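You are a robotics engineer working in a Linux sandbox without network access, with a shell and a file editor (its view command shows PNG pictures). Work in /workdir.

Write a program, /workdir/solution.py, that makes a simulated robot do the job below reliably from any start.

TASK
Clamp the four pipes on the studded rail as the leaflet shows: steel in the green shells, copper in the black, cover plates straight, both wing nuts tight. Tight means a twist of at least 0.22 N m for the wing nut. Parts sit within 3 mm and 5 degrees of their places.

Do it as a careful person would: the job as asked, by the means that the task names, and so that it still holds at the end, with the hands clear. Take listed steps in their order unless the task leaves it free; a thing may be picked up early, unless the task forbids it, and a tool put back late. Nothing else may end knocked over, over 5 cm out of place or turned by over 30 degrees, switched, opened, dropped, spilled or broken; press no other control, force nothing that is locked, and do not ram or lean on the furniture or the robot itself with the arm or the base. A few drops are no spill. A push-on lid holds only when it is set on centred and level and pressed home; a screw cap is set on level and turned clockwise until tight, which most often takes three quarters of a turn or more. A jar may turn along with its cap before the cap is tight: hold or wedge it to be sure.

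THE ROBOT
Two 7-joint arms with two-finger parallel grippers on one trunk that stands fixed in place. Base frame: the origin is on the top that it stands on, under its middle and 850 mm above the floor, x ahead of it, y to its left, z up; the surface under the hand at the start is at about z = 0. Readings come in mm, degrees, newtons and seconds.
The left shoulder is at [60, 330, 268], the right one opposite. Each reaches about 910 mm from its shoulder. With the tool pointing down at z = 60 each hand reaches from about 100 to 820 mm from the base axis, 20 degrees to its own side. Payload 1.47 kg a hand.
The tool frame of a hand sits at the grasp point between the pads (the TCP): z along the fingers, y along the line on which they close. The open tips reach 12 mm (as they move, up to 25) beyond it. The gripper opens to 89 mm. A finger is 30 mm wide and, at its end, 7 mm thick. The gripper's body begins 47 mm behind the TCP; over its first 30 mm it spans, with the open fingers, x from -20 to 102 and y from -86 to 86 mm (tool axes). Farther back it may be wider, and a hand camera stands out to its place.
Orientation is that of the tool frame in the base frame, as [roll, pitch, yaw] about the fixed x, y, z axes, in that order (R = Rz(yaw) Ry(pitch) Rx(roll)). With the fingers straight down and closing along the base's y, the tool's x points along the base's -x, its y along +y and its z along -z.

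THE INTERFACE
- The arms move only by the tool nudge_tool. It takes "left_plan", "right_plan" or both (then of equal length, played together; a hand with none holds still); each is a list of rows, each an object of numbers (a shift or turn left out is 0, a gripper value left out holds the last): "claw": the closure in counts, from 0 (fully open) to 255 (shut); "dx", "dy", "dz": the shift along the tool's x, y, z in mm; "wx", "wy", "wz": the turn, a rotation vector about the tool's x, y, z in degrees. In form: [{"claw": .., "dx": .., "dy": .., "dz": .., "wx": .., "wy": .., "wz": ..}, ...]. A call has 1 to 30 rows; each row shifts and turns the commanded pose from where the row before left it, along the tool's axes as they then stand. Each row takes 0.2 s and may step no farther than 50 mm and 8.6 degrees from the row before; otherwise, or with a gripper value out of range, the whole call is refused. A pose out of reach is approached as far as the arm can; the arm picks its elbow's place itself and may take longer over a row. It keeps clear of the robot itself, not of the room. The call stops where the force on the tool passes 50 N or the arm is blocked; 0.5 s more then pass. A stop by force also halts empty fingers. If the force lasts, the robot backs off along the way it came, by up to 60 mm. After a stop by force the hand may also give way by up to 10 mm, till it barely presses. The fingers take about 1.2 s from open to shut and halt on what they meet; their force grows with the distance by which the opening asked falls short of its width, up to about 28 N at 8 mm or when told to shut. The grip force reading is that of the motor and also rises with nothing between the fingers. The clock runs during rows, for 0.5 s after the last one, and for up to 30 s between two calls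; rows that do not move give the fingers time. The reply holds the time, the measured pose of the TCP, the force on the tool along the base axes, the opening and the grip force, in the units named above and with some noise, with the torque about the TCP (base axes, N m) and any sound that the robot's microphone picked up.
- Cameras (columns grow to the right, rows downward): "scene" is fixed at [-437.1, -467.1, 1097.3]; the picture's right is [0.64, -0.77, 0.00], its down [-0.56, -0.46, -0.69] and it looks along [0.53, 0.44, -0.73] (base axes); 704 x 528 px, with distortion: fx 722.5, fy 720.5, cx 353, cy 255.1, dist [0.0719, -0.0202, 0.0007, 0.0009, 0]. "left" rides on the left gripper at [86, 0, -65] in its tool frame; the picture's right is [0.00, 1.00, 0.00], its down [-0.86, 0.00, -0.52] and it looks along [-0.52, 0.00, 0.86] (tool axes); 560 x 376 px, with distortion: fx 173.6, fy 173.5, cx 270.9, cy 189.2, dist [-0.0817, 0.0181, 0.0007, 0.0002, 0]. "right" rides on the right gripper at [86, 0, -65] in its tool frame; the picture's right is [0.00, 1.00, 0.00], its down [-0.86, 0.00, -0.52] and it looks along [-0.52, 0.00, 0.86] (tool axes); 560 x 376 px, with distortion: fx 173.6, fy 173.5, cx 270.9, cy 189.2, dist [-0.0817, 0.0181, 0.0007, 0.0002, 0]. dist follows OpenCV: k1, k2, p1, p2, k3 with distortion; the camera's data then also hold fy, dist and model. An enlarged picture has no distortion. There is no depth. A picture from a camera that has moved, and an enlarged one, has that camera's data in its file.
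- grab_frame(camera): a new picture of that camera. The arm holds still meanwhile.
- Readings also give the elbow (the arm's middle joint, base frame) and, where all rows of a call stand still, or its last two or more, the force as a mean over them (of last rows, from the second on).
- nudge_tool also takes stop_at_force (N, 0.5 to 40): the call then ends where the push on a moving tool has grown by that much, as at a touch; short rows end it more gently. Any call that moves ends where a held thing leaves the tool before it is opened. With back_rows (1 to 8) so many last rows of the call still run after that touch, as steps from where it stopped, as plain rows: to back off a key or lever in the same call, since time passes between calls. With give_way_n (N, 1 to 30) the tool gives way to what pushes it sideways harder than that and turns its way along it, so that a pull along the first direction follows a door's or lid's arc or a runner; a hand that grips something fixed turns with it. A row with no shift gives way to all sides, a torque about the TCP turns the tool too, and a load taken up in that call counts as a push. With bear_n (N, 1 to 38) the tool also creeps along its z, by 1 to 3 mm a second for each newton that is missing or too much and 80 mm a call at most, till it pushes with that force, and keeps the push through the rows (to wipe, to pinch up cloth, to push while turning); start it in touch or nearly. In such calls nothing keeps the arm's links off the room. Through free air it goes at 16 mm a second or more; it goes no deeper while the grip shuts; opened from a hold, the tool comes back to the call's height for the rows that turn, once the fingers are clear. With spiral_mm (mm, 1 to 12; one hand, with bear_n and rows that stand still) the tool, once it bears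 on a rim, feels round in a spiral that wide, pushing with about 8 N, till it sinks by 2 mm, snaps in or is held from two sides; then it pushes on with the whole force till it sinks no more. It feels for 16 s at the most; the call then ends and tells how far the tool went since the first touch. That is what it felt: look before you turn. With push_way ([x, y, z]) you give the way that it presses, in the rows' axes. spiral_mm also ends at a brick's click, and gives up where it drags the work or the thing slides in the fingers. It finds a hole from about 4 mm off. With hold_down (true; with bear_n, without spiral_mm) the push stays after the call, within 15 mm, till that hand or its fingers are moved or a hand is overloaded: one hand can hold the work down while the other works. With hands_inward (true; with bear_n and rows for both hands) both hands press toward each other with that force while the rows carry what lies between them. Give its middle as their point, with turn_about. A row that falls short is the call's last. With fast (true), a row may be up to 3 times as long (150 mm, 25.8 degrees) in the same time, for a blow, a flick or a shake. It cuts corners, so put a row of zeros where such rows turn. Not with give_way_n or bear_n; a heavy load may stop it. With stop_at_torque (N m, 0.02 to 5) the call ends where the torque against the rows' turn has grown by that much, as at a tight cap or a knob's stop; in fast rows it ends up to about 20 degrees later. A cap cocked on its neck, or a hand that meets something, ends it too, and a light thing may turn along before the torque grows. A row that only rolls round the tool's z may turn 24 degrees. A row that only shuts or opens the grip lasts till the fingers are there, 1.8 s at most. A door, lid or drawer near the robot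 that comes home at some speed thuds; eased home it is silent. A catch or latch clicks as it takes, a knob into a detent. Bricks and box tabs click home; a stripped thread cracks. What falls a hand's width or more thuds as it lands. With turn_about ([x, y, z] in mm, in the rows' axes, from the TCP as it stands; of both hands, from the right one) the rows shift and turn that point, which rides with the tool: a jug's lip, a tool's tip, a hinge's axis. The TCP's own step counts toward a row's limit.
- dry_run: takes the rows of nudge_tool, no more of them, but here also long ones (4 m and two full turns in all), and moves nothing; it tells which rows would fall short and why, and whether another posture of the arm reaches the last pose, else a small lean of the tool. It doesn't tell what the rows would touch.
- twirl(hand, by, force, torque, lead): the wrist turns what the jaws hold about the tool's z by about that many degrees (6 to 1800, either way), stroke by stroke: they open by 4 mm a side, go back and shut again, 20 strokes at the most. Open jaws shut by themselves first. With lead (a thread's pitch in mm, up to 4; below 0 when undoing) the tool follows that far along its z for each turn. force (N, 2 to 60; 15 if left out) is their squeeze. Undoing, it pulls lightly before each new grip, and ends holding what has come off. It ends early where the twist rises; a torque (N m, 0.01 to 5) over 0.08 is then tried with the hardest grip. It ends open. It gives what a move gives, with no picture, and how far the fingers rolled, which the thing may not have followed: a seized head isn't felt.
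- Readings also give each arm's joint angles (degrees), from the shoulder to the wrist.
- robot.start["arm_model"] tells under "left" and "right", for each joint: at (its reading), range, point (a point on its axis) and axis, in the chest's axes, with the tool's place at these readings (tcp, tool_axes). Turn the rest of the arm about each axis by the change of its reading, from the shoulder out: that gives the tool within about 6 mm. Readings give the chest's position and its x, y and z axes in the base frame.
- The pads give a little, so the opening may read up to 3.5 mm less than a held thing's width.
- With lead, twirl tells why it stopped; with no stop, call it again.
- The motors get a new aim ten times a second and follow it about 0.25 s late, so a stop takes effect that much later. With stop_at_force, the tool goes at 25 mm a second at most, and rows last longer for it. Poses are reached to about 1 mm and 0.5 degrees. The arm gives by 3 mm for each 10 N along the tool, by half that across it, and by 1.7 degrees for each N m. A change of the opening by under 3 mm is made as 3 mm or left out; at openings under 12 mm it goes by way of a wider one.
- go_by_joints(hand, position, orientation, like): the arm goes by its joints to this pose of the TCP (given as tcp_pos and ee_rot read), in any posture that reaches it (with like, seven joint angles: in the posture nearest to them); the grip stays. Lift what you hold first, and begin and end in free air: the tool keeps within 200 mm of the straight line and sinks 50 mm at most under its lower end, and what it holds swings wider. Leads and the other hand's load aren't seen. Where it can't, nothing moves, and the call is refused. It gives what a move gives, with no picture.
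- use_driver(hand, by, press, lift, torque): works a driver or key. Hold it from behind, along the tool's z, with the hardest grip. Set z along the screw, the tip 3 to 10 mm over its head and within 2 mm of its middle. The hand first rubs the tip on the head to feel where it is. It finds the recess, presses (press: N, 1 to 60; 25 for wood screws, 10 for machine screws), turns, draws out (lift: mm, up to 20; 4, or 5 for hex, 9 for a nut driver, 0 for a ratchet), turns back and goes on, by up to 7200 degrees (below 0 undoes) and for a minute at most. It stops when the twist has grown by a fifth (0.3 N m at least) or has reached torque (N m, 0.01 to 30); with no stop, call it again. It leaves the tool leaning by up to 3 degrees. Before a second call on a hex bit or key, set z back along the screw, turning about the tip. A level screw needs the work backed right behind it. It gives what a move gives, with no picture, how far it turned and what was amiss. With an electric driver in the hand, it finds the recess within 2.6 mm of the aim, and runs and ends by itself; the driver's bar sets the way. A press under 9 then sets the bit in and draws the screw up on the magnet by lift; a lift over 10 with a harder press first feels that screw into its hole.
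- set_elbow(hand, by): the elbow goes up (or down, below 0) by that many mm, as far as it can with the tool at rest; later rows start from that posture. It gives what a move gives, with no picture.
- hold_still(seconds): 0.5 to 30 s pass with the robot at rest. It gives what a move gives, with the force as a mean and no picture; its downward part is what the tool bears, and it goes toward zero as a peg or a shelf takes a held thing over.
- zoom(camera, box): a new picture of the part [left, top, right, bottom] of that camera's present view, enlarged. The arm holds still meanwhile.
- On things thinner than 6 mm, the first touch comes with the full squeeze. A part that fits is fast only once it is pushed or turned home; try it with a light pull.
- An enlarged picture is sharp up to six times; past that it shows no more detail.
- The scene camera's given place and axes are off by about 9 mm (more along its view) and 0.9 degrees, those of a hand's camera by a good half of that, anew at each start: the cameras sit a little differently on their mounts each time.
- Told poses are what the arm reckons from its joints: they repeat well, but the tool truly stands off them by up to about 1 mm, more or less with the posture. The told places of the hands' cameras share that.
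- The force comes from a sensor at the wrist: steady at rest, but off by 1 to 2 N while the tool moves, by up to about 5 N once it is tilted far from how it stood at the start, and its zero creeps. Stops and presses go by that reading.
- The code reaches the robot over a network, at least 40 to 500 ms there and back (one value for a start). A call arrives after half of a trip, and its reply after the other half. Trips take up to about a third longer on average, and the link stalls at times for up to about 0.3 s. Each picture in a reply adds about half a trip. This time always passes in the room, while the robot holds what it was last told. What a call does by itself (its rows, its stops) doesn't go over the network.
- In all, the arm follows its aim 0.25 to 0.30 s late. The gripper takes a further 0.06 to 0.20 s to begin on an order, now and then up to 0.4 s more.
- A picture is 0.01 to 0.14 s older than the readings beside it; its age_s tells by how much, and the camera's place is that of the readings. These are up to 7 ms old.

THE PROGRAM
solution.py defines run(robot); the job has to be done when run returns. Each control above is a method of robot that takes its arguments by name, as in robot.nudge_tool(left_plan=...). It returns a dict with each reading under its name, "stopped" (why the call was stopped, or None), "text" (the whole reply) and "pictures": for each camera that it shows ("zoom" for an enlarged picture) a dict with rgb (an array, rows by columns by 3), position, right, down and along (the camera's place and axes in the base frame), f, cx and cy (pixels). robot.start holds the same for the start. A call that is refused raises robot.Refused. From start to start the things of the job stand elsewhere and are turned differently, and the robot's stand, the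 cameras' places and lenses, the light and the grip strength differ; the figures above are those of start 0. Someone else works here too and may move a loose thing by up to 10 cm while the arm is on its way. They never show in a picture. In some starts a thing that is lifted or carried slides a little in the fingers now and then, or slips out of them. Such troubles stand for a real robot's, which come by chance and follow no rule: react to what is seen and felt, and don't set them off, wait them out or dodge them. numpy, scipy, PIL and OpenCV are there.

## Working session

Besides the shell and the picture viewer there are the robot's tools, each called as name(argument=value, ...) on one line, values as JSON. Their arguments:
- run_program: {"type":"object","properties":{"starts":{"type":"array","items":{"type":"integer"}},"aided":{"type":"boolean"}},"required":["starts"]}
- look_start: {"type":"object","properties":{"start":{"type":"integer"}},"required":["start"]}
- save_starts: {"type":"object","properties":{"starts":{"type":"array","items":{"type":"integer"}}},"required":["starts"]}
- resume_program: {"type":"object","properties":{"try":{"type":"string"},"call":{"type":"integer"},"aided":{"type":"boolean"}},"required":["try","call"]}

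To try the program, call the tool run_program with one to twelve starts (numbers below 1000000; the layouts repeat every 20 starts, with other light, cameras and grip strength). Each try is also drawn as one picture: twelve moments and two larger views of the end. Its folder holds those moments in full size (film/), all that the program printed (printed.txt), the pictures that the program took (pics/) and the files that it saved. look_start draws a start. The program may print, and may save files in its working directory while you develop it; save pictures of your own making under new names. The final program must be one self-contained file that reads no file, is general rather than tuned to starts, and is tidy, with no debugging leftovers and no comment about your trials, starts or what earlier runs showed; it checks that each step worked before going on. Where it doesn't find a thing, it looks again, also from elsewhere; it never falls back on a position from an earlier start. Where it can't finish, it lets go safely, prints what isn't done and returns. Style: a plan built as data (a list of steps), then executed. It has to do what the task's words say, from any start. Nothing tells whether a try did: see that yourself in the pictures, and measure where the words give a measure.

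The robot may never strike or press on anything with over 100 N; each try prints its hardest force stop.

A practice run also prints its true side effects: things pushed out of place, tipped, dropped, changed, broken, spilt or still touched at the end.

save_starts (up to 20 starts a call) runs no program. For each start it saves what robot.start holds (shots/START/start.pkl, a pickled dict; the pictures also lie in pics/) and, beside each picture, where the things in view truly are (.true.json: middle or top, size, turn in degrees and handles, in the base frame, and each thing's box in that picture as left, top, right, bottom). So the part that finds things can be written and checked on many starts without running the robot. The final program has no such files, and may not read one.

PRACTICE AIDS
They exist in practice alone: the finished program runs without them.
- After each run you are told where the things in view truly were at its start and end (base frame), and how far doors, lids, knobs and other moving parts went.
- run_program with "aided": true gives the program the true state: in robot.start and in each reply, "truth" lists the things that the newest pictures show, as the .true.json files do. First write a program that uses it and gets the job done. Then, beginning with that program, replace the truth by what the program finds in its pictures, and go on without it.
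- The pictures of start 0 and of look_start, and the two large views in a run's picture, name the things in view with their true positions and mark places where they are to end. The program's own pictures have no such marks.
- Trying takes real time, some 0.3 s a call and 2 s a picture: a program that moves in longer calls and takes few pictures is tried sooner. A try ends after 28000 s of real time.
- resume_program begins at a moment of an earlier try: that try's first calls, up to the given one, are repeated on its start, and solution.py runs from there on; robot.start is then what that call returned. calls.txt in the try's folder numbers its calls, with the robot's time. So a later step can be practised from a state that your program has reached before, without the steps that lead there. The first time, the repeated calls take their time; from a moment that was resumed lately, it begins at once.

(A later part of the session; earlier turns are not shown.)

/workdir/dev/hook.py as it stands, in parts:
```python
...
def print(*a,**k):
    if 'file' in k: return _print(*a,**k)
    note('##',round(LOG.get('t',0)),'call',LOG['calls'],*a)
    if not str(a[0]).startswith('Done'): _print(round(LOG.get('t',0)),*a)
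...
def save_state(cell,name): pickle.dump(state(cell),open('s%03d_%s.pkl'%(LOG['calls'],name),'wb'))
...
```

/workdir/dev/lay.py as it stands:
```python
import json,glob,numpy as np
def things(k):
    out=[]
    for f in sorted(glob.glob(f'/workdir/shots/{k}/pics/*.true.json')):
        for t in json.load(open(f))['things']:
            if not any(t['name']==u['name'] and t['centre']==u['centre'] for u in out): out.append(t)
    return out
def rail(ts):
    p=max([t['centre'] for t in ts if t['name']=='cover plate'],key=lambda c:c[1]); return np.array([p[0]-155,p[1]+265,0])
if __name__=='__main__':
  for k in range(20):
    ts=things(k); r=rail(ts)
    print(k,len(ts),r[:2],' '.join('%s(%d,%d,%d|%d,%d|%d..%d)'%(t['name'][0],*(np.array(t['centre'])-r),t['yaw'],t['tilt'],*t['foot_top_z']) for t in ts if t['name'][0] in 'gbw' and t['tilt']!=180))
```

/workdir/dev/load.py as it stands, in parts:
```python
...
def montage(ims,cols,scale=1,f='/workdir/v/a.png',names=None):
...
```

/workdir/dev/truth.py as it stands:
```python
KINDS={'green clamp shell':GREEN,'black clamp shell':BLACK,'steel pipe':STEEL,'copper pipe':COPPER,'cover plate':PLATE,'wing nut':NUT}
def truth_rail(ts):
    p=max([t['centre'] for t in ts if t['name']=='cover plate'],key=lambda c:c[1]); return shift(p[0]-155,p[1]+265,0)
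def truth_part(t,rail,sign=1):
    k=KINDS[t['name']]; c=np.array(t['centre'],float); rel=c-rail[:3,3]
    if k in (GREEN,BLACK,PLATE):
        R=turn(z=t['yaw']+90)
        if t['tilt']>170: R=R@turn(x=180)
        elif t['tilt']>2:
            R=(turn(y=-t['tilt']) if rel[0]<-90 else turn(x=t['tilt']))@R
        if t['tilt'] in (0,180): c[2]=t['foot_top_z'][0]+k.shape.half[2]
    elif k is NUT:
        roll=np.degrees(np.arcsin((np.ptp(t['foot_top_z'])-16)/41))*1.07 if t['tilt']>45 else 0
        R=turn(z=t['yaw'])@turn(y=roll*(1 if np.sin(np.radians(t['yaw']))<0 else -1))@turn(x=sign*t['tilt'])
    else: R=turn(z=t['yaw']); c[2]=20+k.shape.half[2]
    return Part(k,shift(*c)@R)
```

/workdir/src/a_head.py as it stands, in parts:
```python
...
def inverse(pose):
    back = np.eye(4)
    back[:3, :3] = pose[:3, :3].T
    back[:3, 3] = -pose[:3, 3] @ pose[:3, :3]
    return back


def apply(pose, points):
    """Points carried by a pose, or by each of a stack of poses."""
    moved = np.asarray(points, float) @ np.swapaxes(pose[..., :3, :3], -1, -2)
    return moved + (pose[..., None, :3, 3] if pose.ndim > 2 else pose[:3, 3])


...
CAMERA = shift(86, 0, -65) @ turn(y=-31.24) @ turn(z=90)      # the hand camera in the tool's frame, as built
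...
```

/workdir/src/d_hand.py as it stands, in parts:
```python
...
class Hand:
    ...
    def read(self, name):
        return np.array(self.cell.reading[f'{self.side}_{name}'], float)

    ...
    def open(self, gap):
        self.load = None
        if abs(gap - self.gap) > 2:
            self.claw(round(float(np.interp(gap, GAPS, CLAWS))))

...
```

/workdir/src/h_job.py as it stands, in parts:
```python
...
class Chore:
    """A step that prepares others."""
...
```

View /workdir/v/a.png

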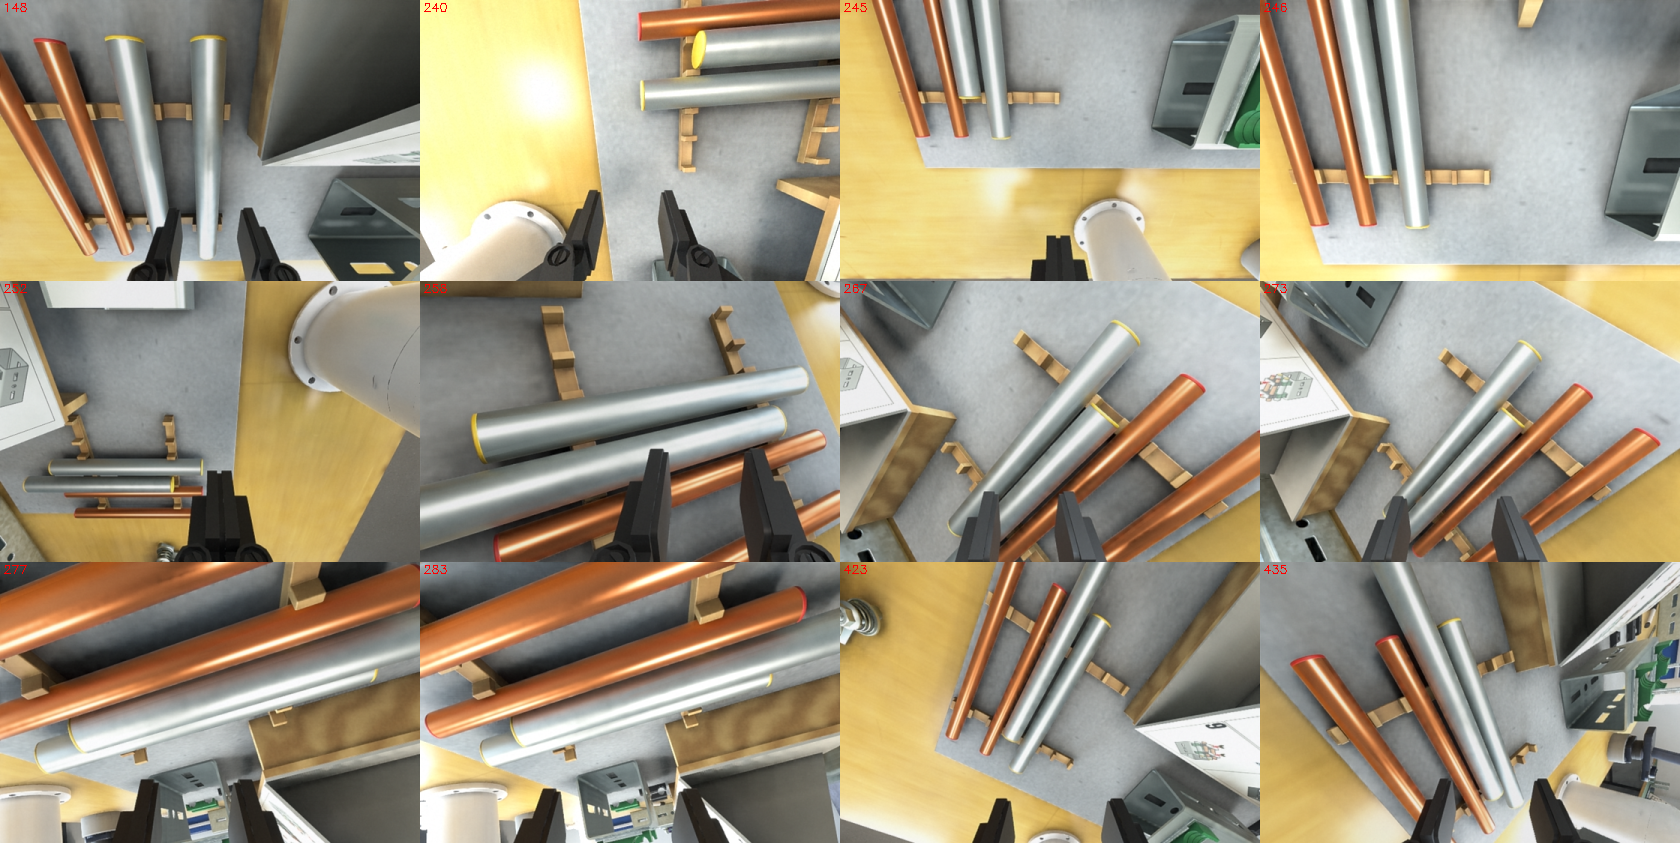

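```bash
cd /workdir && cat src/e4_setup.py src/e1_view.py; cat dev/embed.py dev/mk.sh; ls shots | tr '\n' ' '
```

```text
# ---------------------------------------------------------------- finding the board and the rail

CLEAR_HEIGHT = 400.0        # at this height the fingers are above all that stands on the bench


def fit_camera(views, camera):
    """The camera's place on the tool, near a guess, from which the fingers would show as they do."""
    shapes = [finger_shape(view.gap) for view in views]
    for spread, reaches in (([6, 6, 8, 0.01, 0.01, 0.01], [9, 6, 4, 2.5, 1.5, 1]), ([3, 3, 3, 0.6, 0.6, 0.6], [1.5, 1, 0.7, 0.7])):
        sights = [(view, shape, 'black', [], lambda six: inverse(camera @ twist(six))) for view, shape in zip(views, shapes)]
        camera = camera @ twist(adjust(sights, spread, reaches))
    outlines = [Outline(view, shape, inverse(camera)) for view, shape in zip(views, shapes)]
    evidence = sum(outline.evidence('black') for outline in outlines)
    return Fit(evidence / (sum(outline.weights.sum() for outline in outlines) + 1), evidence, camera)


def calibrate(hand):
    """Finds how a hand's camera sits on its mount; where the fingers show poorly, against another background."""
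    guesses = [CAMERA] + [CAMERA @ shift(x, y, z) for x, y in arc(0, 0, 8, count=7) for z in (-7, 7)]
    fits = []
    for yaw in (None, 180, 0):
        if yaw is not None:
            hand.travel([shift(320, hand.chain.points[0, 1] / 2, CLEAR_HEIGHT) @ turn(z=yaw) @ DOWN])
        views = []
        for gap in (30, WIDE_OPEN):
            hand.open(gap)
            corners = itertools.product((16, -16), (hand.gap / 2 + 10, -hand.gap / 2 - 10), (finger_reach(hand.gap), -12))
            views.append(snap(hand, apply(hand.pose, list(corners)), 14))
        fits += [fit_camera(views, guess) for guess in guesses]
        best = max(fits, key=lambda fit: fit.quality)
        if best.quality > 0.45:
            break
    if best.quality < 0.2:
        raise Trouble(f'the {hand.side} camera does not show its fingers')
    hand.camera = best.pose


def match_board(view):
    """The board's pose at which its outline best parts grey from wood, and how many mm of it do."""
    step, low, high = 4, np.array([-300, -1000]), np.array([900, 1100])
    xs, ys = np.meshgrid(*map(np.arange, low, high, (step, step)), indexing='ij')
    pixels = view.where(np.dstack([xs, ys, np.full(xs.shape, BOARD_TOP / 2)]))
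    wood = (sample(view.likeness('wood'), pixels) - 0.5) * view.shows(pixels)
    across, along = np.meshgrid(*[np.arange(-150, 151) * step] * 2, indexing='ij')
    matches = []
    for yaw in np.arange(-24, 25, 1.5):
        local = apply(inverse(turn(z=yaw) @ BOARD[0]), np.dstack([across, along, 0 * along]))
        beyond = (np.abs(local[..., :2]) - BOARD[1][:2]).max(-1)
        merits = cv2.filter2D(wood, -1, np.sign(beyond) * (np.abs(beyond) < 16), borderType=cv2.BORDER_CONSTANT)
        best = np.argmax(merits)
        matches.append((merits.flat[best] * step * step / 16, shift(xs.flat[best], ys.flat[best]) @ turn(z=yaw)))
    return max(matches, key=lambda match: match[0])


def find_board(cell):
    hand = cell.hands[0]
    for y in (0, -150, 150):
        hand.travel([shift(310, y, CLEAR_HEIGHT) @ turn(z=180) @ DOWN])
        view = snap(hand, (250, y, 0), 700)
        length, board = match_board(view)
        if length > 600:
            cell.board = cell.rail = board
            spread = [5, 5, 0.01, 0.01, 0.01, 1.25]
            cell.board = cell.rail = refine([view], BOARD_SHAPE, 'steel', board, spread, [10, 6, 4, 3], cell.screens())
            return
    raise Trouble('the board was not found')


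def fit_rail(cell, views, rail, spread, reaches):
    """The fit of the rail and the shells on it, near a pose."""
    placed = [part for part in cell.parts if part.placed]
    pieces = [(RAIL, None, shift(z=SEAT), None)] + [(part.kind.shape, part.kind.colour, inverse(cell.rail) @ part.pose, part)
                                                    for part in placed if part.kind in (GREEN, BLACK)]
    others = {piece[3]: [solid for part in cell.parts if part is not piece[3] and part.pose[2, 3] > SEAT for solid in part.solids()]
              for piece in pieces}
    sights = [(view, shape, colour, moved(rail @ inverse(cell.rail), others[part]) + view.fingers(),
               lambda six, seen=inverse(view.camera) @ rail, place=place: seen @ twist(six) @ place)
              for view in views for shape, colour, place, part in pieces]
    six = adjust(sights, spread, reaches)
    outlines = [(Outline(view, shape, place(six), solids), colour) for view, shape, colour, solids, place in sights]
    evidence = sum(outline.evidence(colour) for outline, colour in outlines)
    return Fit(evidence / (sum(outline.weights.sum() for outline, _ in outlines) + 50), evidence, rail @ twist(six))


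def view_rail(cell, hand, height, margin):
    """Views of the rail from above each stud, from two sides that are as far apart as the arm allows."""
    views, corners = [], apply(cell.rail, [(x, y, SEAT) for x in (-50, 50) for y in (-100, 100)])
    for y, yaws in ((-STUD_Y, (180, 0, 90, -90)), (STUD_Y, (0, 180, -90, 90))):
        tools = [cell.rail @ shift(0, y, height) @ turn(z=yaw) @ DOWN for yaw in yaws]
        for tool in itertools.islice((tool for tool in tools if hand.postures([tool], hand.body(), margin=15)), 2):
            with contextlib.suppress(Trouble):
                hand.travel([tool])
                views.append(snap(hand, corners, margin))
    return views


def straighten_camera(hand, views, rail):
    """Turns a hand's camera about the finger tips until its views agree on where the bare rail is."""
    def camera(values):
        return shift(z=22) @ turn(*values[6:]) @ shift(z=-22) @ hand.camera

    sights = [(view, RAIL, None, view.fingers(),
               lambda values, tool=view.tool: inverse(tool @ camera(values)) @ rail @ twist(values[:6]) @ shift(z=SEAT)) for view in views]
    hand.camera = camera(adjust(sights, [2, 2, 0.1, 0.01, 0.01, 1, 0.7, 0.7, 0.7], [4, 3, 2, 1.5, 1, 0.7]))


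def measure_rail(cell, hand):
    """The rail's pose as one arm finds it."""
    hand.open(WIDE_OPEN)
    for radius, yaws, height in ((25, 6, 255), (120, 40, 330)):
        if len(views := view_rail(cell, hand, height, radius)) < 2:
            continue
        top = cell.rail @ shift(z=SEAT)
        scanner = Scanner(views[0], None, views[0].scale(top[:3, 3]), 1.2)
        _, top = max((scanner.place(RAIL, top @ turn(z=yaw), radius) for yaw in np.arange(-yaws, yaws + 1, 1.5)), key=lambda trial: trial[0])
        fit = max((fit_rail(cell, views, guess, [3, 3, 2, 0.01, 0.01, 1.5], [4, 3, 2, 1.5, 1, 1, 0.7])
                   for guess in (top @ shift(z=-SEAT), cell.rail)), key=lambda fit: fit.evidence)
        if fit.quality > 0.1:
            if not any(part.placed for part in cell.parts):
                straighten_camera(hand, views, shift(z=-fit.pose[2, 3]) @ fit.pose)
                fit = fit_rail(cell, views, fit.pose, [2, 2, 2, 0.01, 0.01, 1], [3, 2, 1.5, 1, 0.7])
            return shift(z=-fit.pose[2, 3]) @ fit.pose
    raise Trouble('the rail was not found')


def find_rail(cell, hand):
    """Measures the rail anew, and takes what is on it along."""
    rail = inverse(hand.bias) @ measure_rail(cell, hand)
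    for part in cell.parts:
        if part.pose[2, 3] > SEAT:
            part.pose = rail @ inverse(cell.rail) @ part.pose
    cell.rail = rail


def get_ready(cell):
    """Finds the board, the rail and the parts."""
    for hand in cell.hands:
        hand.retreat(shift(z=max(CLEAR_HEIGHT - hand.aim[2, 3], 0)) @ hand.aim)
    for hand in cell.hands:
        calibrate(hand)
    find_board(cell)
    right, left = cell.hands
    find_rail(cell, right)
    distance, degrees = apart(cell.board, cell.rail)
    if distance < 25 and degrees < 4:       # the rail stands on its mark then, and shows best where the board is
        cell.board = cell.rail
    with contextlib.suppress(Trouble):
        left.bias = measure_rail(cell, left) @ inverse(cell.rail)
    survey(cell, [PLATE, GREEN, BLACK, NUT])
    survey(cell, [COPPER, STEEL], apply(cell.board, STEEL.homes[1]))


# ---------------------------------------------------------------- pictures

BINS = 8                # the directions into which edges are sorted


def blur(image, sigma):
    return cv2.GaussianBlur(image, (0, 0), sigma)


def sample(image, pixels):
    flat = pixels.reshape(1, -1, 2) if pixels.ndim == 2 else pixels
    values = cv2.remap(image, flat.astype(np.float32), None, cv2.INTER_LINEAR, borderMode=cv2.BORDER_REPLICATE)
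    return values[0] if pixels.ndim == 2 else values


class View:
    """An enlarged picture from a hand's camera."""

    def __init__(self, picture, hand):
        self.hand, self.tool, self.gap = hand, hand.pose, hand.gap
        self.rgb, self.focal, self.centre = picture['rgb'], picture['f'], np.array([picture['cx'], picture['cy']])
        self.size = np.array(self.rgb.shape[1::-1])
        self.smooth = blur(self.rgb.astype(np.float32), 1.0)
        self.tone = np.log(self.smooth + 30)
        self.cache = {}
        self.robot = self.fingers() + hand.cell.robot_solids()

    @property
    def camera(self):
        return self.tool @ self.hand.camera

    def pixels(self, points):
        """Where points of the camera's frame show."""
        return points[..., :2] / np.maximum(points[..., 2:], 1.0) * self.focal + self.centre

    def where(self, points):
        """Where points of the base frame show."""
        return self.pixels(apply(inverse(self.camera), points))

    def shows(self, pixels, border=2):
        return ((pixels > border) & (pixels < self.size - 1 - border)).all(-1)

    def point(self, pixel, height):
        """The point at this height that shows at a pixel."""
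        ray = self.camera[:3, :3] @ np.r_[(pixel - self.centre) / self.focal, 1]
        return self.camera[:3, 3] + ray * (height - self.camera[2, 3]) / ray[2]

    def scale(self, point):
        """Pixels for each mm at a point of the base frame."""
        return self.focal / max(apply(inverse(self.camera), point)[2], 1.0)

    def likeness(self, colour):
        """How much each pixel looks like a colour, from 0 to 1."""
        if colour not in self.cache:
            self.cache[colour] = colour_likeness(self.smooth, colour)
        return self.cache[colour]

    def edges(self):
        """For each direction, how clearly a sharp edge runs across it at each pixel, from 0 to 1."""
        if 'edges' not in self.cache:
            across, down = (cv2.Sobel(self.tone, cv2.CV_32F, *order) / 8 for order in ((1, 0), (0, 1)))
            xx, xy, yy = (blur((a * b).sum(2), 0.7) for a, b in ((across, across), (across, down), (down, down)))
            grain = np.sqrt(np.percentile(xx + yy, 30))
            maps = []
            for heading in np.arange(BINS) * np.pi / BINS:
                c, s = np.cos(heading), np.sin(heading)
                power = np.maximum(xx * c * c + 2 * xy * c * s + yy * s * s, 0).astype(np.float32)
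                ridge = np.maximum(np.sqrt(power) - 0.8 * blur(np.sqrt(power), 3.5) - grain, 0)
                maps.append(np.minimum(ridge / 0.025, 1) * (power / (xx + yy + 1e-9)) ** 2)
            self.cache['edges'] = np.array(maps, np.float32)
        return self.cache['edges']

    def fingers(self):
        """The fingers as solids."""
        y, z = self.gap / 2, finger_reach(self.gap)
        pieces = [((-16.5, y, -40), (16.5, y + 7, z)), ((-7, y, -40), (7, y + 14, z - 8)), ((-20, y - 2, -60), (22, y + 30, z - 36))]
        return [box(np.multiply(low, (1, side, 1)), np.multiply(high, (1, side, 1)), self.tool) for low, high in pieces for side in (1, -1)]


def colour_likeness(rgb, colour):
    red, green, blue = np.moveaxis(rgb, -1, 0) + 8
    light = rgb.mean(-1) + 8
    warmth = (red - blue) / (red + blue)
    if colour == 'green':
        likeness = ((green - np.maximum(red, blue)) / green - 0.06) / 0.12
    elif colour == 'black':
        likeness = np.minimum((0.75 - light / np.percentile(light, 70)) / 0.2, (0.24 - np.abs(warmth)) / 0.08)
        likeness = np.minimum(likeness, 1 - colour_likeness(rgb, 'green'))
    elif colour == 'brass':
        likeness = np.minimum((warmth - 0.1) / 0.1, (green / red - 0.6) / 0.1)
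    elif colour == 'copper':
        likeness = np.minimum((warmth - 0.1) / 0.1, (0.75 - green / red) / 0.1)
    elif colour == 'wood':
        likeness = (warmth - 0.15) / 0.15
    else:
        likeness = np.minimum((0.22 - np.abs(warmth)) / 0.1, 1 - colour_likeness(rgb, 'green'))
    return np.clip(likeness, 0, 1).astype(np.float32)


def hidden_by(solids, eye, points):
    """Which points one of the solids hides from the eye."""
    hidden = np.zeros(len(points), bool)
    for pose, half in solids:
        back = inverse(pose)
        start = apply(back, eye)
        ways = apply(back, points) - start + 1e-9
        first, second = (-half - start) / ways, (half - start) / ways
        enter, leave = np.minimum(first, second).max(1), np.maximum(first, second).min(1)
        hidden |= (enter < leave) & (leave > 0) & (enter < 1 - 1.5 / np.linalg.norm(ways, axis=1))
    return hidden


def in_the_way(views, solids, point, radius):
    """The solids that may hide something within a radius of a point."""
    return [(pose, half) for pose, half in solids
            if any(hidden_by([(pose, half + radius)], view.camera[:3, 3], point[None])[0] for view in views)]


def snap(hand, points, margin):
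    """A view that holds these points of the base frame, with a margin round them."""
    lens = hand.cell.robot.start['pictures'][hand.side]
    size = np.array(lens['rgb'].shape[1::-1], float)
    local = apply(inverse(hand.pose @ hand.camera), np.reshape(points, (-1, 3)))
    local = (local[:, None] + margin * np.array([(1, 0, 0), (-1, 0, 0), (0, 1, 0), (0, -1, 0)])).reshape(-1, 3)
    local[:, :2] = np.clip(local[:, :2] / np.maximum(local[:, 2:], 1), -1.7, 1.7)
    local[:, 2] = 1
    matrix = np.array([[lens['f'], 0, lens['cx']], [0, lens['fy'], lens['cy']], [0, 0, 1]])
    raw = cv2.projectPoints(local, np.zeros(3), np.zeros(3), matrix, np.array(lens['dist'], float))[0][:, 0]
    half = size / 2 * np.clip((np.ptp(raw, axis=0) / size).max(), 1 / 6, 0.9)
    middle = np.clip((raw.min(0) + raw.max(0)) / 2, half, size - half)
    frame = np.round(np.r_[middle - half, middle + half]).astype(int).tolist()
    return View(hand.cell.call('zoom', camera=hand.side, box=frame)['pictures']['zoom'], hand)


def sight_poses(hand, point, distance, slants, unlike, solids):
    """Tool poses from which the camera sees a point freely, with their costs, the nearest first."""
    options = []
    for yaw, bearing, slant in itertools.product(range(0, 360, 30), (0, 45, -45, 90, -90), slants):
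        way = apply(turn(z=yaw + bearing) @ turn(y=-slant), UP)
        tool = turn(z=yaw) @ DOWN
        tool[:3, 3] = point + distance * way - apply(tool, hand.camera[:3, 3])
        if unlike is None or angle(way, unlike - point) > 28:
            options.append((sum(apart(hand.pose, tool)) + 3 * (slant - slants[0]) ** 2 / 10 + abs(bearing), tool, way))
    costs, tools, ways = map(np.array, zip(*options))
    reaches = np.arange(45, distance, 15.0)
    hidden = np.maximum(30 * (1 - reaches / distance) - distance_to_boxes(point + reaches[:, None] * ways[:, None], solids), 0).max(1)
    costs += 30 * hidden
    free = finger_room(solids, tools, [hand.gap]) > 25
    return [(costs[i], tools[i]) for i in np.argsort(costs) if free[i]]


def go_to_see(cell, point, distance, slants, unlike=None, without=None):
    """Takes a camera to a clear sight of a point, from another side than `unlike`; returns its hand, or None."""
    for hand in cell.hands[::-1] if point[1] > 300 else cell.hands:
        for _, tool in sight_poses(hand, point, distance, slants, unlike, cell.solids(without))[:25]:
            if postures := hand.postures([tool], hand.body(), margin=24):
                with contextlib.suppress(Trouble):
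                    hand.travel([tool], postures[0][1])
                    return hand
    return None
import sys,base64,zlib
print("import base64,zlib\nSTATE=pickle.loads(zlib.decompress(base64.b64decode(%r)))"%base64.b64encode(zlib.compress(open(sys.argv[1],'rb').read())).decode())
#!/bin/bash
cd /workdir; cat src/*.py "$@" > solution.py
0 1 10 11 12 13 14 15 16 17 18 19 2 3 4 5 6 7 8 9 
```

save_starts(starts=[206])

```text
shots/206: start.pkl, pics/000_scene.true.json, pics/000_right.true.json, pics/000_left.true.json
```

```bash
cd /workdir && cat > /tmp/short.py <<'E'
PLAN=PLAN[:3]+[Chore('save',lambda cell: save_state(cell,'steel'))]
E
bash dev/mk.sh dev/hook.py /tmp/short.py; grep -h "gap" runs/041_start140/log.txt | head -20 2>/dev/null; ls runs | tail -30 | tr '\n' ' '
```

```text
040_start151 040_start152 040_start153 040_start154 040_start156 040_start159 041_start162 041_start163 041_start164 041_start165 041_start166 041_start169 041_start172 041_start173 041_start174 041_start176 041_start178 041_start196 042_start200 042_start201 042_start202 042_start203 042_start204 042_start205 042_start206 042_start207 042_start208 042_start209 042_start210 042_start211 grep: runs/041_start140/log.txt: No such file or directory
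```

run_program(starts=[206], aided=true)

```text
start 206: the program ran to its end; ended at 207 s after 117 calls; force stops 0; side effects: none; picture: runs/044_start206/film.png
truly, at the start (base frame, mm): green clamp shell middle [170.0, 237.0, 19.0], turned 108.0 degrees; green clamp shell middle [258.0, 2.0, 21.0], turned 173.0 degrees; green clamp shell middle [240.0, -120.0, 21.0], turned -90.0 degrees; green clamp shell middle [240.0, -190.0, 21.0], turned -90.0 degrees; steel pipe middle [340.0, 445.0, 32.0], turned 0.0 degrees; steel pipe middle [340.0, 501.0, 32.0], turned 0.0 degrees; black clamp shell middle [341.0, 20.0, 19.0], turned -90.0 degrees; black clamp shell middle [423.0, -233.0, 17.0], turned -55.0 degrees; black clamp shell middle [341.0, -120.0, 19.0], turned -90.0 degrees; black clamp shell middle [341.0, -190.0, 19.0], turned -90.0 degrees; copper pipe middle [340.0, 554.0, 29.0], turned 0.0 degrees; copper pipe middle [340.0, 604.0, 29.0], turned 0.0 degrees; cover plate middle [440.0, -65.0, 24.0], turned -90.0 degrees; cover plate middle [440.0, -130.0, 24.0], turned -90.0 degrees; wing nut middle [541.0, -216.0, 20.0], turned -61.0 degrees; wing nut middle [552.0, -156.0, 20.0], turned 152.0 degrees
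truly, at the end (base frame, mm): green clamp shell middle [285.0, 138.0, 125.0], turned 90.0 degrees; green clamp shell middle [286.0, 262.0, 125.0], turned -90.0 degrees; green clamp shell middle [240.0, -120.0, 21.0], turned -90.0 degrees; green clamp shell middle [240.0, -190.0, 21.0], turned -90.0 degrees; steel pipe middle [340.0, 445.0, 32.0], turned 0.0 degrees; steel pipe middle [340.0, 501.0, 32.0], turned 0.0 degrees; black clamp shell middle [341.0, 20.0, 19.0], turned -90.0 degrees; black clamp shell middle [423.0, -233.0, 17.0], turned -55.0 degrees; black clamp shell middle [341.0, -120.0, 19.0], turned -90.0 degrees; black clamp shell middle [341.0, -190.0, 19.0], turned -90.0 degrees; copper pipe middle [340.0, 554.0, 29.0], turned 0.0 degrees; copper pipe middle [340.0, 604.0, 29.0], turned 0.0 degrees; cover plate middle [440.0, -65.0, 24.0], turned -90.0 degrees; cover plate middle [440.0, -130.0, 24.0], turned -90.0 degrees; wing nut middle [541.0, -216.0, 20.0], turned -61.0 degrees; wing nut middle [552.0, -156.0, 20.0], turned 152.0 degrees
102 green shell, grooves up, on the left stud: the fingers did not get hold of the green shell
113 green shell, grooves up, on the left stud: the green shell is not where it was
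```

```bash
cd /workdir && ls runs/044_start206 | tr '\n' ' ' | cut -c1-1500; echo; cat runs/042_start206/pics/258_zoom.json; echo; grep -A8 "take.*steel\|take.*copper" runs/041_start162/log.txt | grep -E "take|gap|release|move" | head -30; grep -n "" runs/041_start162/moves.txt | sed -n 60,75p | cut -c1-220
```

```text
calls.txt film film.png log.txt moves.txt pics printed.txt s058_choose.pkl s065_choose.pkl s071_choose.pkl s094_choose.pkl s115_steel.pkl solution.py v001_calibrate-r.pkl v002_calibrate-r.pkl v003_calibrate-l.pkl v004_calibrate-l.pkl v005_findboard-r.pkl v006_viewrail-r.pkl v007_viewrail-r.pkl v008_viewrail-r.pkl v009_viewrail-r.pkl v010_viewrail-l.pkl v011_viewrail-l.pkl v012_viewrail-l.pkl v013_viewrail-l.pkl v014_survey-r.pkl v015_examine-r-cover.pkl v016_examine-r-cover.pkl v017_examine-r-green.pkl v018_examine-r-green.pkl v019_examine-r-black.pkl v020_examine-r-black.pkl v021_examine-r-black.pkl v022_examine-r-black.pkl v023_examine-r-black.pkl v024_examine-r-wing.pkl v025_examine-r-wing.pkl v026_examine-r-wing.pkl v027_survey-r.pkl v028_examine-r-green.pkl v029_examine-r-green.pkl v030_examine-r-green.pkl v031_survey-l.pkl v032_examine-l-copper.pkl v033_examine-l-copper.pkl v034_examine-l-steel.pkl v035_examine-l-steel.pkl v036_remeasure-l-green.pkl v037_remeasure-r-green.pkl v038_survey-r.pkl v039_examine-r-green.pkl v040_remeasure-l-green.pkl v041_seeninhand-l-green.pkl v042_seeninhand-l-green.pkl v043_measuremounted-l-green.pkl v044_remeasure-r-green.pkl v045_seeninhand-r-green.pkl v046_seeninhand-r-green.pkl v047_measuremounted-r-green.pkl 

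{"position": [420.0, 545.2, 198.5], "right": [-0.8622, 0.3028, 0.4062], "down": [0.1848, 0.9345, -0.3043], "along": [-0.4718, -0.1873, -0.8616], "f": 372.9, "cx": 369.1, "cy": 174.4, "age_s": 0.048}
 take 106 steel pipe [ 55.3 245.3  32.5] left FINAL w 25.0 o 41 at [ 0.   0.  -7.8] lean 0 -> 0 goal [ 24.   -0.  134.1] tip 0
  gap 24.9 force [-0.1  0.5  0. ] [-0.3  0.  -0.6  0.   0.   0. ]
  in hand 48 [0. 0. 0.] [0. 0. 0.] gap 24.9 err [-0.1 -0.2  0.5] (yaw 0.0 tilt 0)
  in hand 48 [0. 0. 0.] [0. 0. 0.] gap 24.4 err [ 0.3 -0.5 -0.3] (yaw -90.0 tilt 0)
    move 120 {'bear_n': 6} [  0.3  -0.3 -11.7] turn 0 gap 25 F [0.9 1.1 3.5] T [-0.21 -0.02  0.09] 3.4s 
  release at [ 24.    0.5 134.2] [0.9 1.1 3.5]
 take 123 steel pipe [ 55.3 301.3  32.5] left FINAL w 25.0 o 41 at [ 0.   0.  -7.8] lean 0 -> 0 goal [-24.    0.  134.1] tip 0
  gap 24.9 force [-0.4  1.7  0.5] [ 0.2  0.  -0.1  0.  -0.1  0. ]
  in hand 50 [0. 0. 0.] [0. 0. 0.] gap 24.9 err [-0.4  0.1  0.5] (yaw 0.0 tilt 1)
  in hand 50 [0. 0. 0.] [0. 0. 0.] gap 24.9 err [-0.2  0.4  0.1] (yaw -90.0 tilt 1)
    move 136 {'bear_n': 6} [  0.7  -0.2 -11.5] turn -0 gap 25 F [0.  0.9 3. ] T [-0.26 -0.07  0.04] 3.3s 
  release at [-24.1   0.3 134. ] [0.  0.9 3. ]
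 take 219 copper pipe [ 55.4 354.   29. ] left FINAL w 18.0 o 34 at [ 0.   0.  -7.8] lean 0 -> 0 goal [ 20.   -0.  166.4] tip 0
  gap 17.6 force [-0.3 -0.3  0.1] [ 0.   0.  -0.4  0.   0.1  0. ]
  in hand 68 [0. 0. 0.] [0. 0. 0.] gap 17.6 err [ 0.  -0.1  0. ] (yaw 0.0 tilt 0)
  in hand 68 [0. 0. 0.] [0. 0. 0.] gap 17.6 err [-0.2 -0.4  0.3] (yaw -90.0 tilt 0)
    move 233 {'bear_n': 6} [  0.6   0.2 -12.1] turn -0 gap 18 F [-1.5 -1.5  6.5] T [ 0.03 -0.02  0.02] 3.4s 
  release at [ 19.8   1.1 166.3] [-1.5 -1.5  6.5]
 take 236 copper pipe [ 55.4 404.3  29. ] left FINAL w 18.0 o 34 at [ 0.   0.  -7.8] lean 0 -> 0 goal [-20.    0.  166.4] tip 0
  gap 17.6 force [-0.4 -0.7  0.1] [-0.2  0.  -0.6  0.   0.1  0. ]
  in hand 70 [0. 0. 0.] [0. 0. 0.] gap 17.6 err [0. 0. 0.] (yaw 0.0 tilt 0)
  in hand 70 [0. 0. 0.] [0. 0. 0.] gap 17.6 err [-0.6  0.   2.4] (yaw -90.0 tilt 0)
    move 249 {'bear_n': 6} [ 0.4  0.3 -9.9] turn -0 gap 18 F [-0.9  0.1  4.4] T [ 0.   -0.06  0.08] 3.5s 
  release at [-20.    0.9 168.3] [-0.9  0.1  4.4]
60:107 196 l nudge [ 53. -34. -49.  98. -25. 104.  -2.] [403.3 476.6 433.6] 40.3 [-0.1  0.5  0.3] 0.0 
61:108 199 r go_by [ 11. -26.  23. 107.   2.  79.  69.] [382.6 -77.9 465.3] 88.8 [0. 0. 0.] -0.02 
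62:109 201 r go_by [ 53. -34. -49.  98. -25. 104.  -2.] [ 403.2 -476.5  434.1] 88.8 [-0.9  0.2  0.2] -0.01 
63:110 203 l go_by [ 32. -64. -67. 158. -59.  75.  10.] [290.8 494.6 114.7] 40.3 [0.1 0.7 0.2] 0.01 
64:112 206 l nudge stop_a [ 33. -62. -74. 159. -66.  70.  12.] [289.9 494.5  79.8] 40.3 [-0.1  0.4  0.1] 0.0 
65:113 209 l nudge stop_a [ 36. -60. -82. 160. -72.  64.  14.] [290.3 494.8  48.9] 40.3 [-0.3  0.4  0.1] 0.0 
66:114 210 l nudge [ 36. -60. -82. 160. -72.  64.  14.] [290.2 494.8  49. ] 24.9 [-0.1  0.5  0. ] 0.0 
67:115 212 l nudge [ 32. -63. -71. 159. -62.  71.  11.] [290.3 494.9  94.9] 24.9 [ 0.1  1.1 -1.4] 0.0 
68:116 214 l go_by [ 27. -59. -43. 143. -36.  88.   2.] [291.4 495.5 254.9] 24.9 [-0.2  0.4 -1.8] 0.0 
69:117 215 l go_by [ 54. -51. -33. 114. -27. 110.  -7.] [324.6 399.6 423.4] 24.4 [-0.1  0.5 -1.5] 0.0 
70:118 217 l go_by [ 90. -81. -40. 153. -40. 102. -18.] [259.3 249.2 236.2] 24.4 [ 0.1  0.7 -1.9] 0.0 
71:119 221 l nudge stop_a [ 85. -85. -51. 163. -51.  96. -18.] [259.2 249.8 162.4] 24.4 [-0.3  0.4 -1.6] 0.01 
72:120 224 l nudge bear_n [ 83. -85. -53. 165. -53.  94. -19.] [259.5 249.5 150.7] 24.9 [0.9 1.1 3.5] 0.09 
73:121 226 l nudge [ 83. -85. -53. 165. -53.  94. -19.] [259.2 249.4 150.8] 31.9 [-0.2  0.4  0.1] 0.0 
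74:122 228 l nudge [ 88. -81. -39. 153. -40. 102. -18.] [259.1 250.2 235. ] 31.9 [-0.1  0.3  0.5] 0.0 
75:124 230 l nudge [ 88. -81. -40. 153. -40. 102. -19.] [259.2 250.2 234.7] 41.2 [-0.3  0.5  0.3] 0.0 
```

```bash
cd /workdir && cat > /tmp/rack.py <<'E'
exec(open('dev/load.py').read())
S=pickle.load(open('runs/044_start206/s115_steel.pkl','rb')); board=S['board']; cam=S['hands'][1][0]
print(board[:3,3])
def pic(k):
    j=json.load(open(f'runs/042_start206/pics/{k}_zoom.json')); im=cv2.imread(f'runs/042_start206/pics/{k}_zoom.png')[...,::-1]
    C=np.eye(4); C[:3,:3]=np.transpose([j['right'],j['down'],j['along']]); C[:3,3]=j['position']
    C=C@inverse(CAMERA)@cam
    return im,C,j
boxes=[]
top=float(sys.argv[1])
for x in(-15,125):
    boxes.append(((x-6,225,12),(x+6,421,20)))
    for y,r in((245,12.5),(301,12.5),(354,9),(404,9)):
        for s in(1,-1): boxes.append(((x-6,y+s*(r+3),20),(x+6,y+s*(r+7),top)))
ims=[]
for k,crop in(('258',(130,10,460,230)),('277',(0,0,560,375)),('240',(280,20,560,240)),('435',(100,100,420,330))):
    im,C,j=pic(k); K=3; im=cv2.resize(im,None,fx=K,fy=K,interpolation=cv2.INTER_CUBIC)
    for lo,hi in boxes:
        c=np.array(list(itertools.product(*zip(lo,hi))),float); p=apply(inverse(C)@board,c); p=((p[:,:2]/p[:,2:]*j['f']+(j['cx'],j['cy'])+.5)*K-.5).round().astype(int)
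        for a in range(8):
            for b in(1,2,4):
                if not a&b: cv2.line(im,tuple(p[a].tolist()),tuple(p[a|b].tolist()),(0,0,255),1)
    im=im[crop[1]*K:crop[3]*K,crop[0]*K:crop[2]*K]; ims.append(cv2.resize(im,(900,int(900*im.shape[0]/im.shape[1]))))
montage(ims,2)
E
python3 /tmp/rack.py 30
```

```text
[284.73 199.84   0.  ]
```

View /workdir/v/a.png

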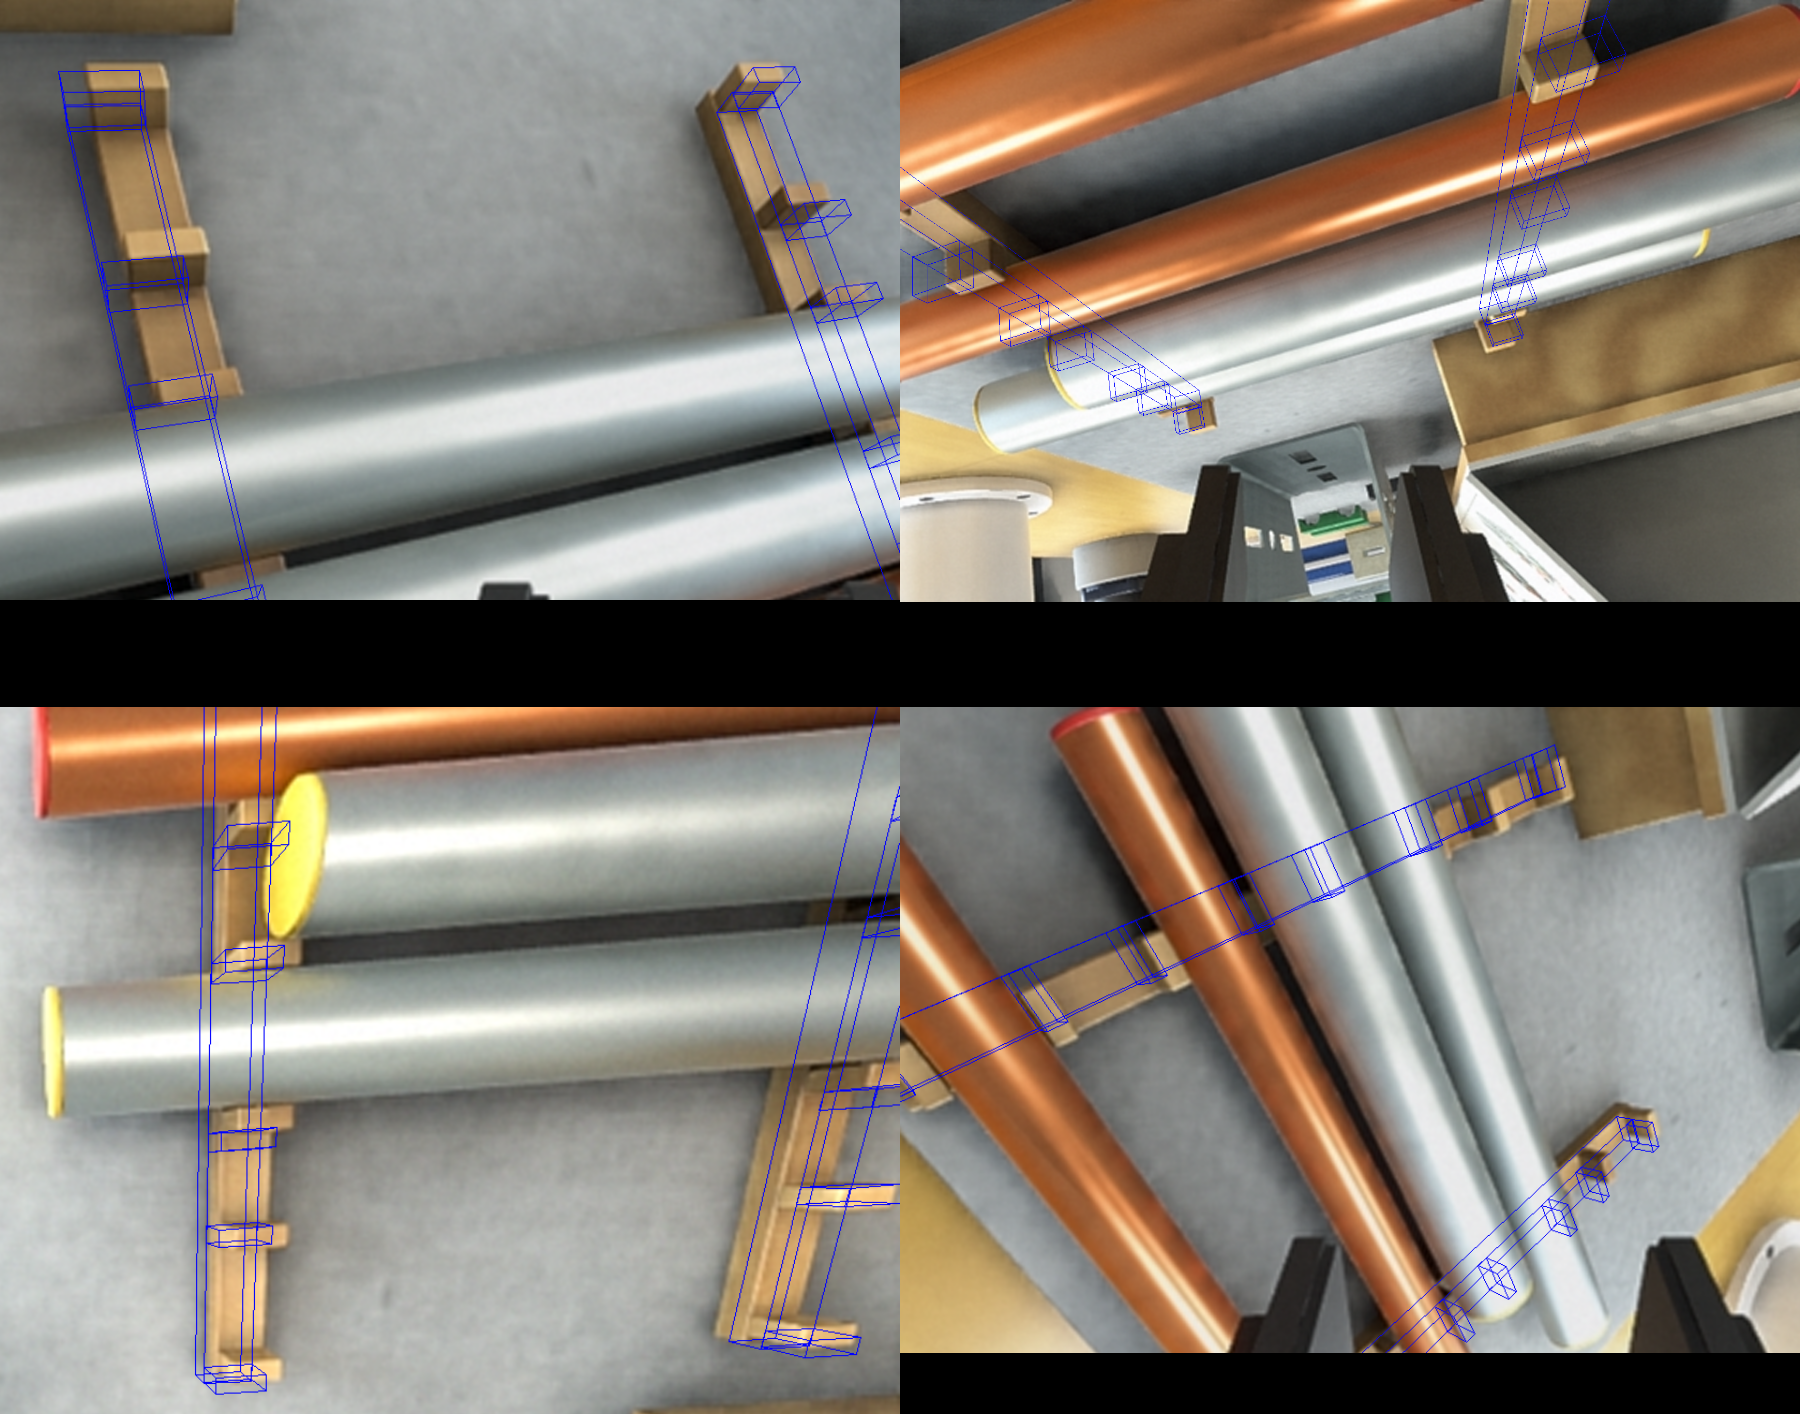

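```bash
cd /workdir && for d in $(grep -l "pipe slipped\|pipe has turned" runs/0[2-4]*/printed.txt); do echo "== $d"; grep -v "^Done" $d | cut -c1-130 | grep -i "pipe\|Stopped" | head -8; done 2>/dev/null | head -120; ls runs | wc -l
```

```text
== runs/022_start52/printed.txt
146 far steel pipe: the steel pipe did not come to its seat
420 near copper pipe: the copper pipe slipped out of the fingers
615 Stopped: every attempt failed. Not done: wing nut tight on the left stud; wing nut tight on the right stud.
== runs/038_start139/printed.txt
567 near copper pipe: the copper pipe slipped out of the fingers
1230 Stopped: no cover plate is to be found. Not done: cover plate on the right stud; wing nut tight on the left stud; wing nut ti
== runs/040_start142/printed.txt
632 near copper pipe: the copper pipe slipped out of the fingers
696 near copper pipe: no copper pipe is to be found
769 near copper pipe: no copper pipe is to be found
842 near copper pipe: no copper pipe is to be found
916 near copper pipe: no copper pipe is to be found
916 Stopped: no copper pipe is to be found. Not done: near copper pipe; black shell, grooves down, on the left stud; black shell, 
== runs/041_start176/printed.txt
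703 far copper pipe: the copper pipe slipped out of the fingers
718 far copper pipe: the copper pipe is not where it was
754 far copper pipe: the copper pipe needs another grip
== runs/041_start196/printed.txt
542 black shell, grooves up, on the right stud: the copper pipe slipped out of the fingers
== runs/042_start200/printed.txt
near steel pipe: the steel pipe slipped out of the fingers
near copper pipe: the copper pipe slipped out of the fingers
near copper pipe: the copper pipe did not come to its seat
near copper pipe: the copper pipe did not come to its seat
near copper pipe: the copper pipe did not come to its seat
== runs/042_start206/printed.txt
far steel pipe: the steel pipe slipped out of the fingers
far steel pipe: the steel pipe is not where it was
far steel pipe: the left arm did not get there: stopped in row 9 (left hand): the force on the tool changed by as much as was aske
far steel pipe: the steel pipe is not where it was
Stopped: every attempt failed. Not done: far steel pipe; near steel pipe; green shell, grooves down, on the left stud; green shell
104
```

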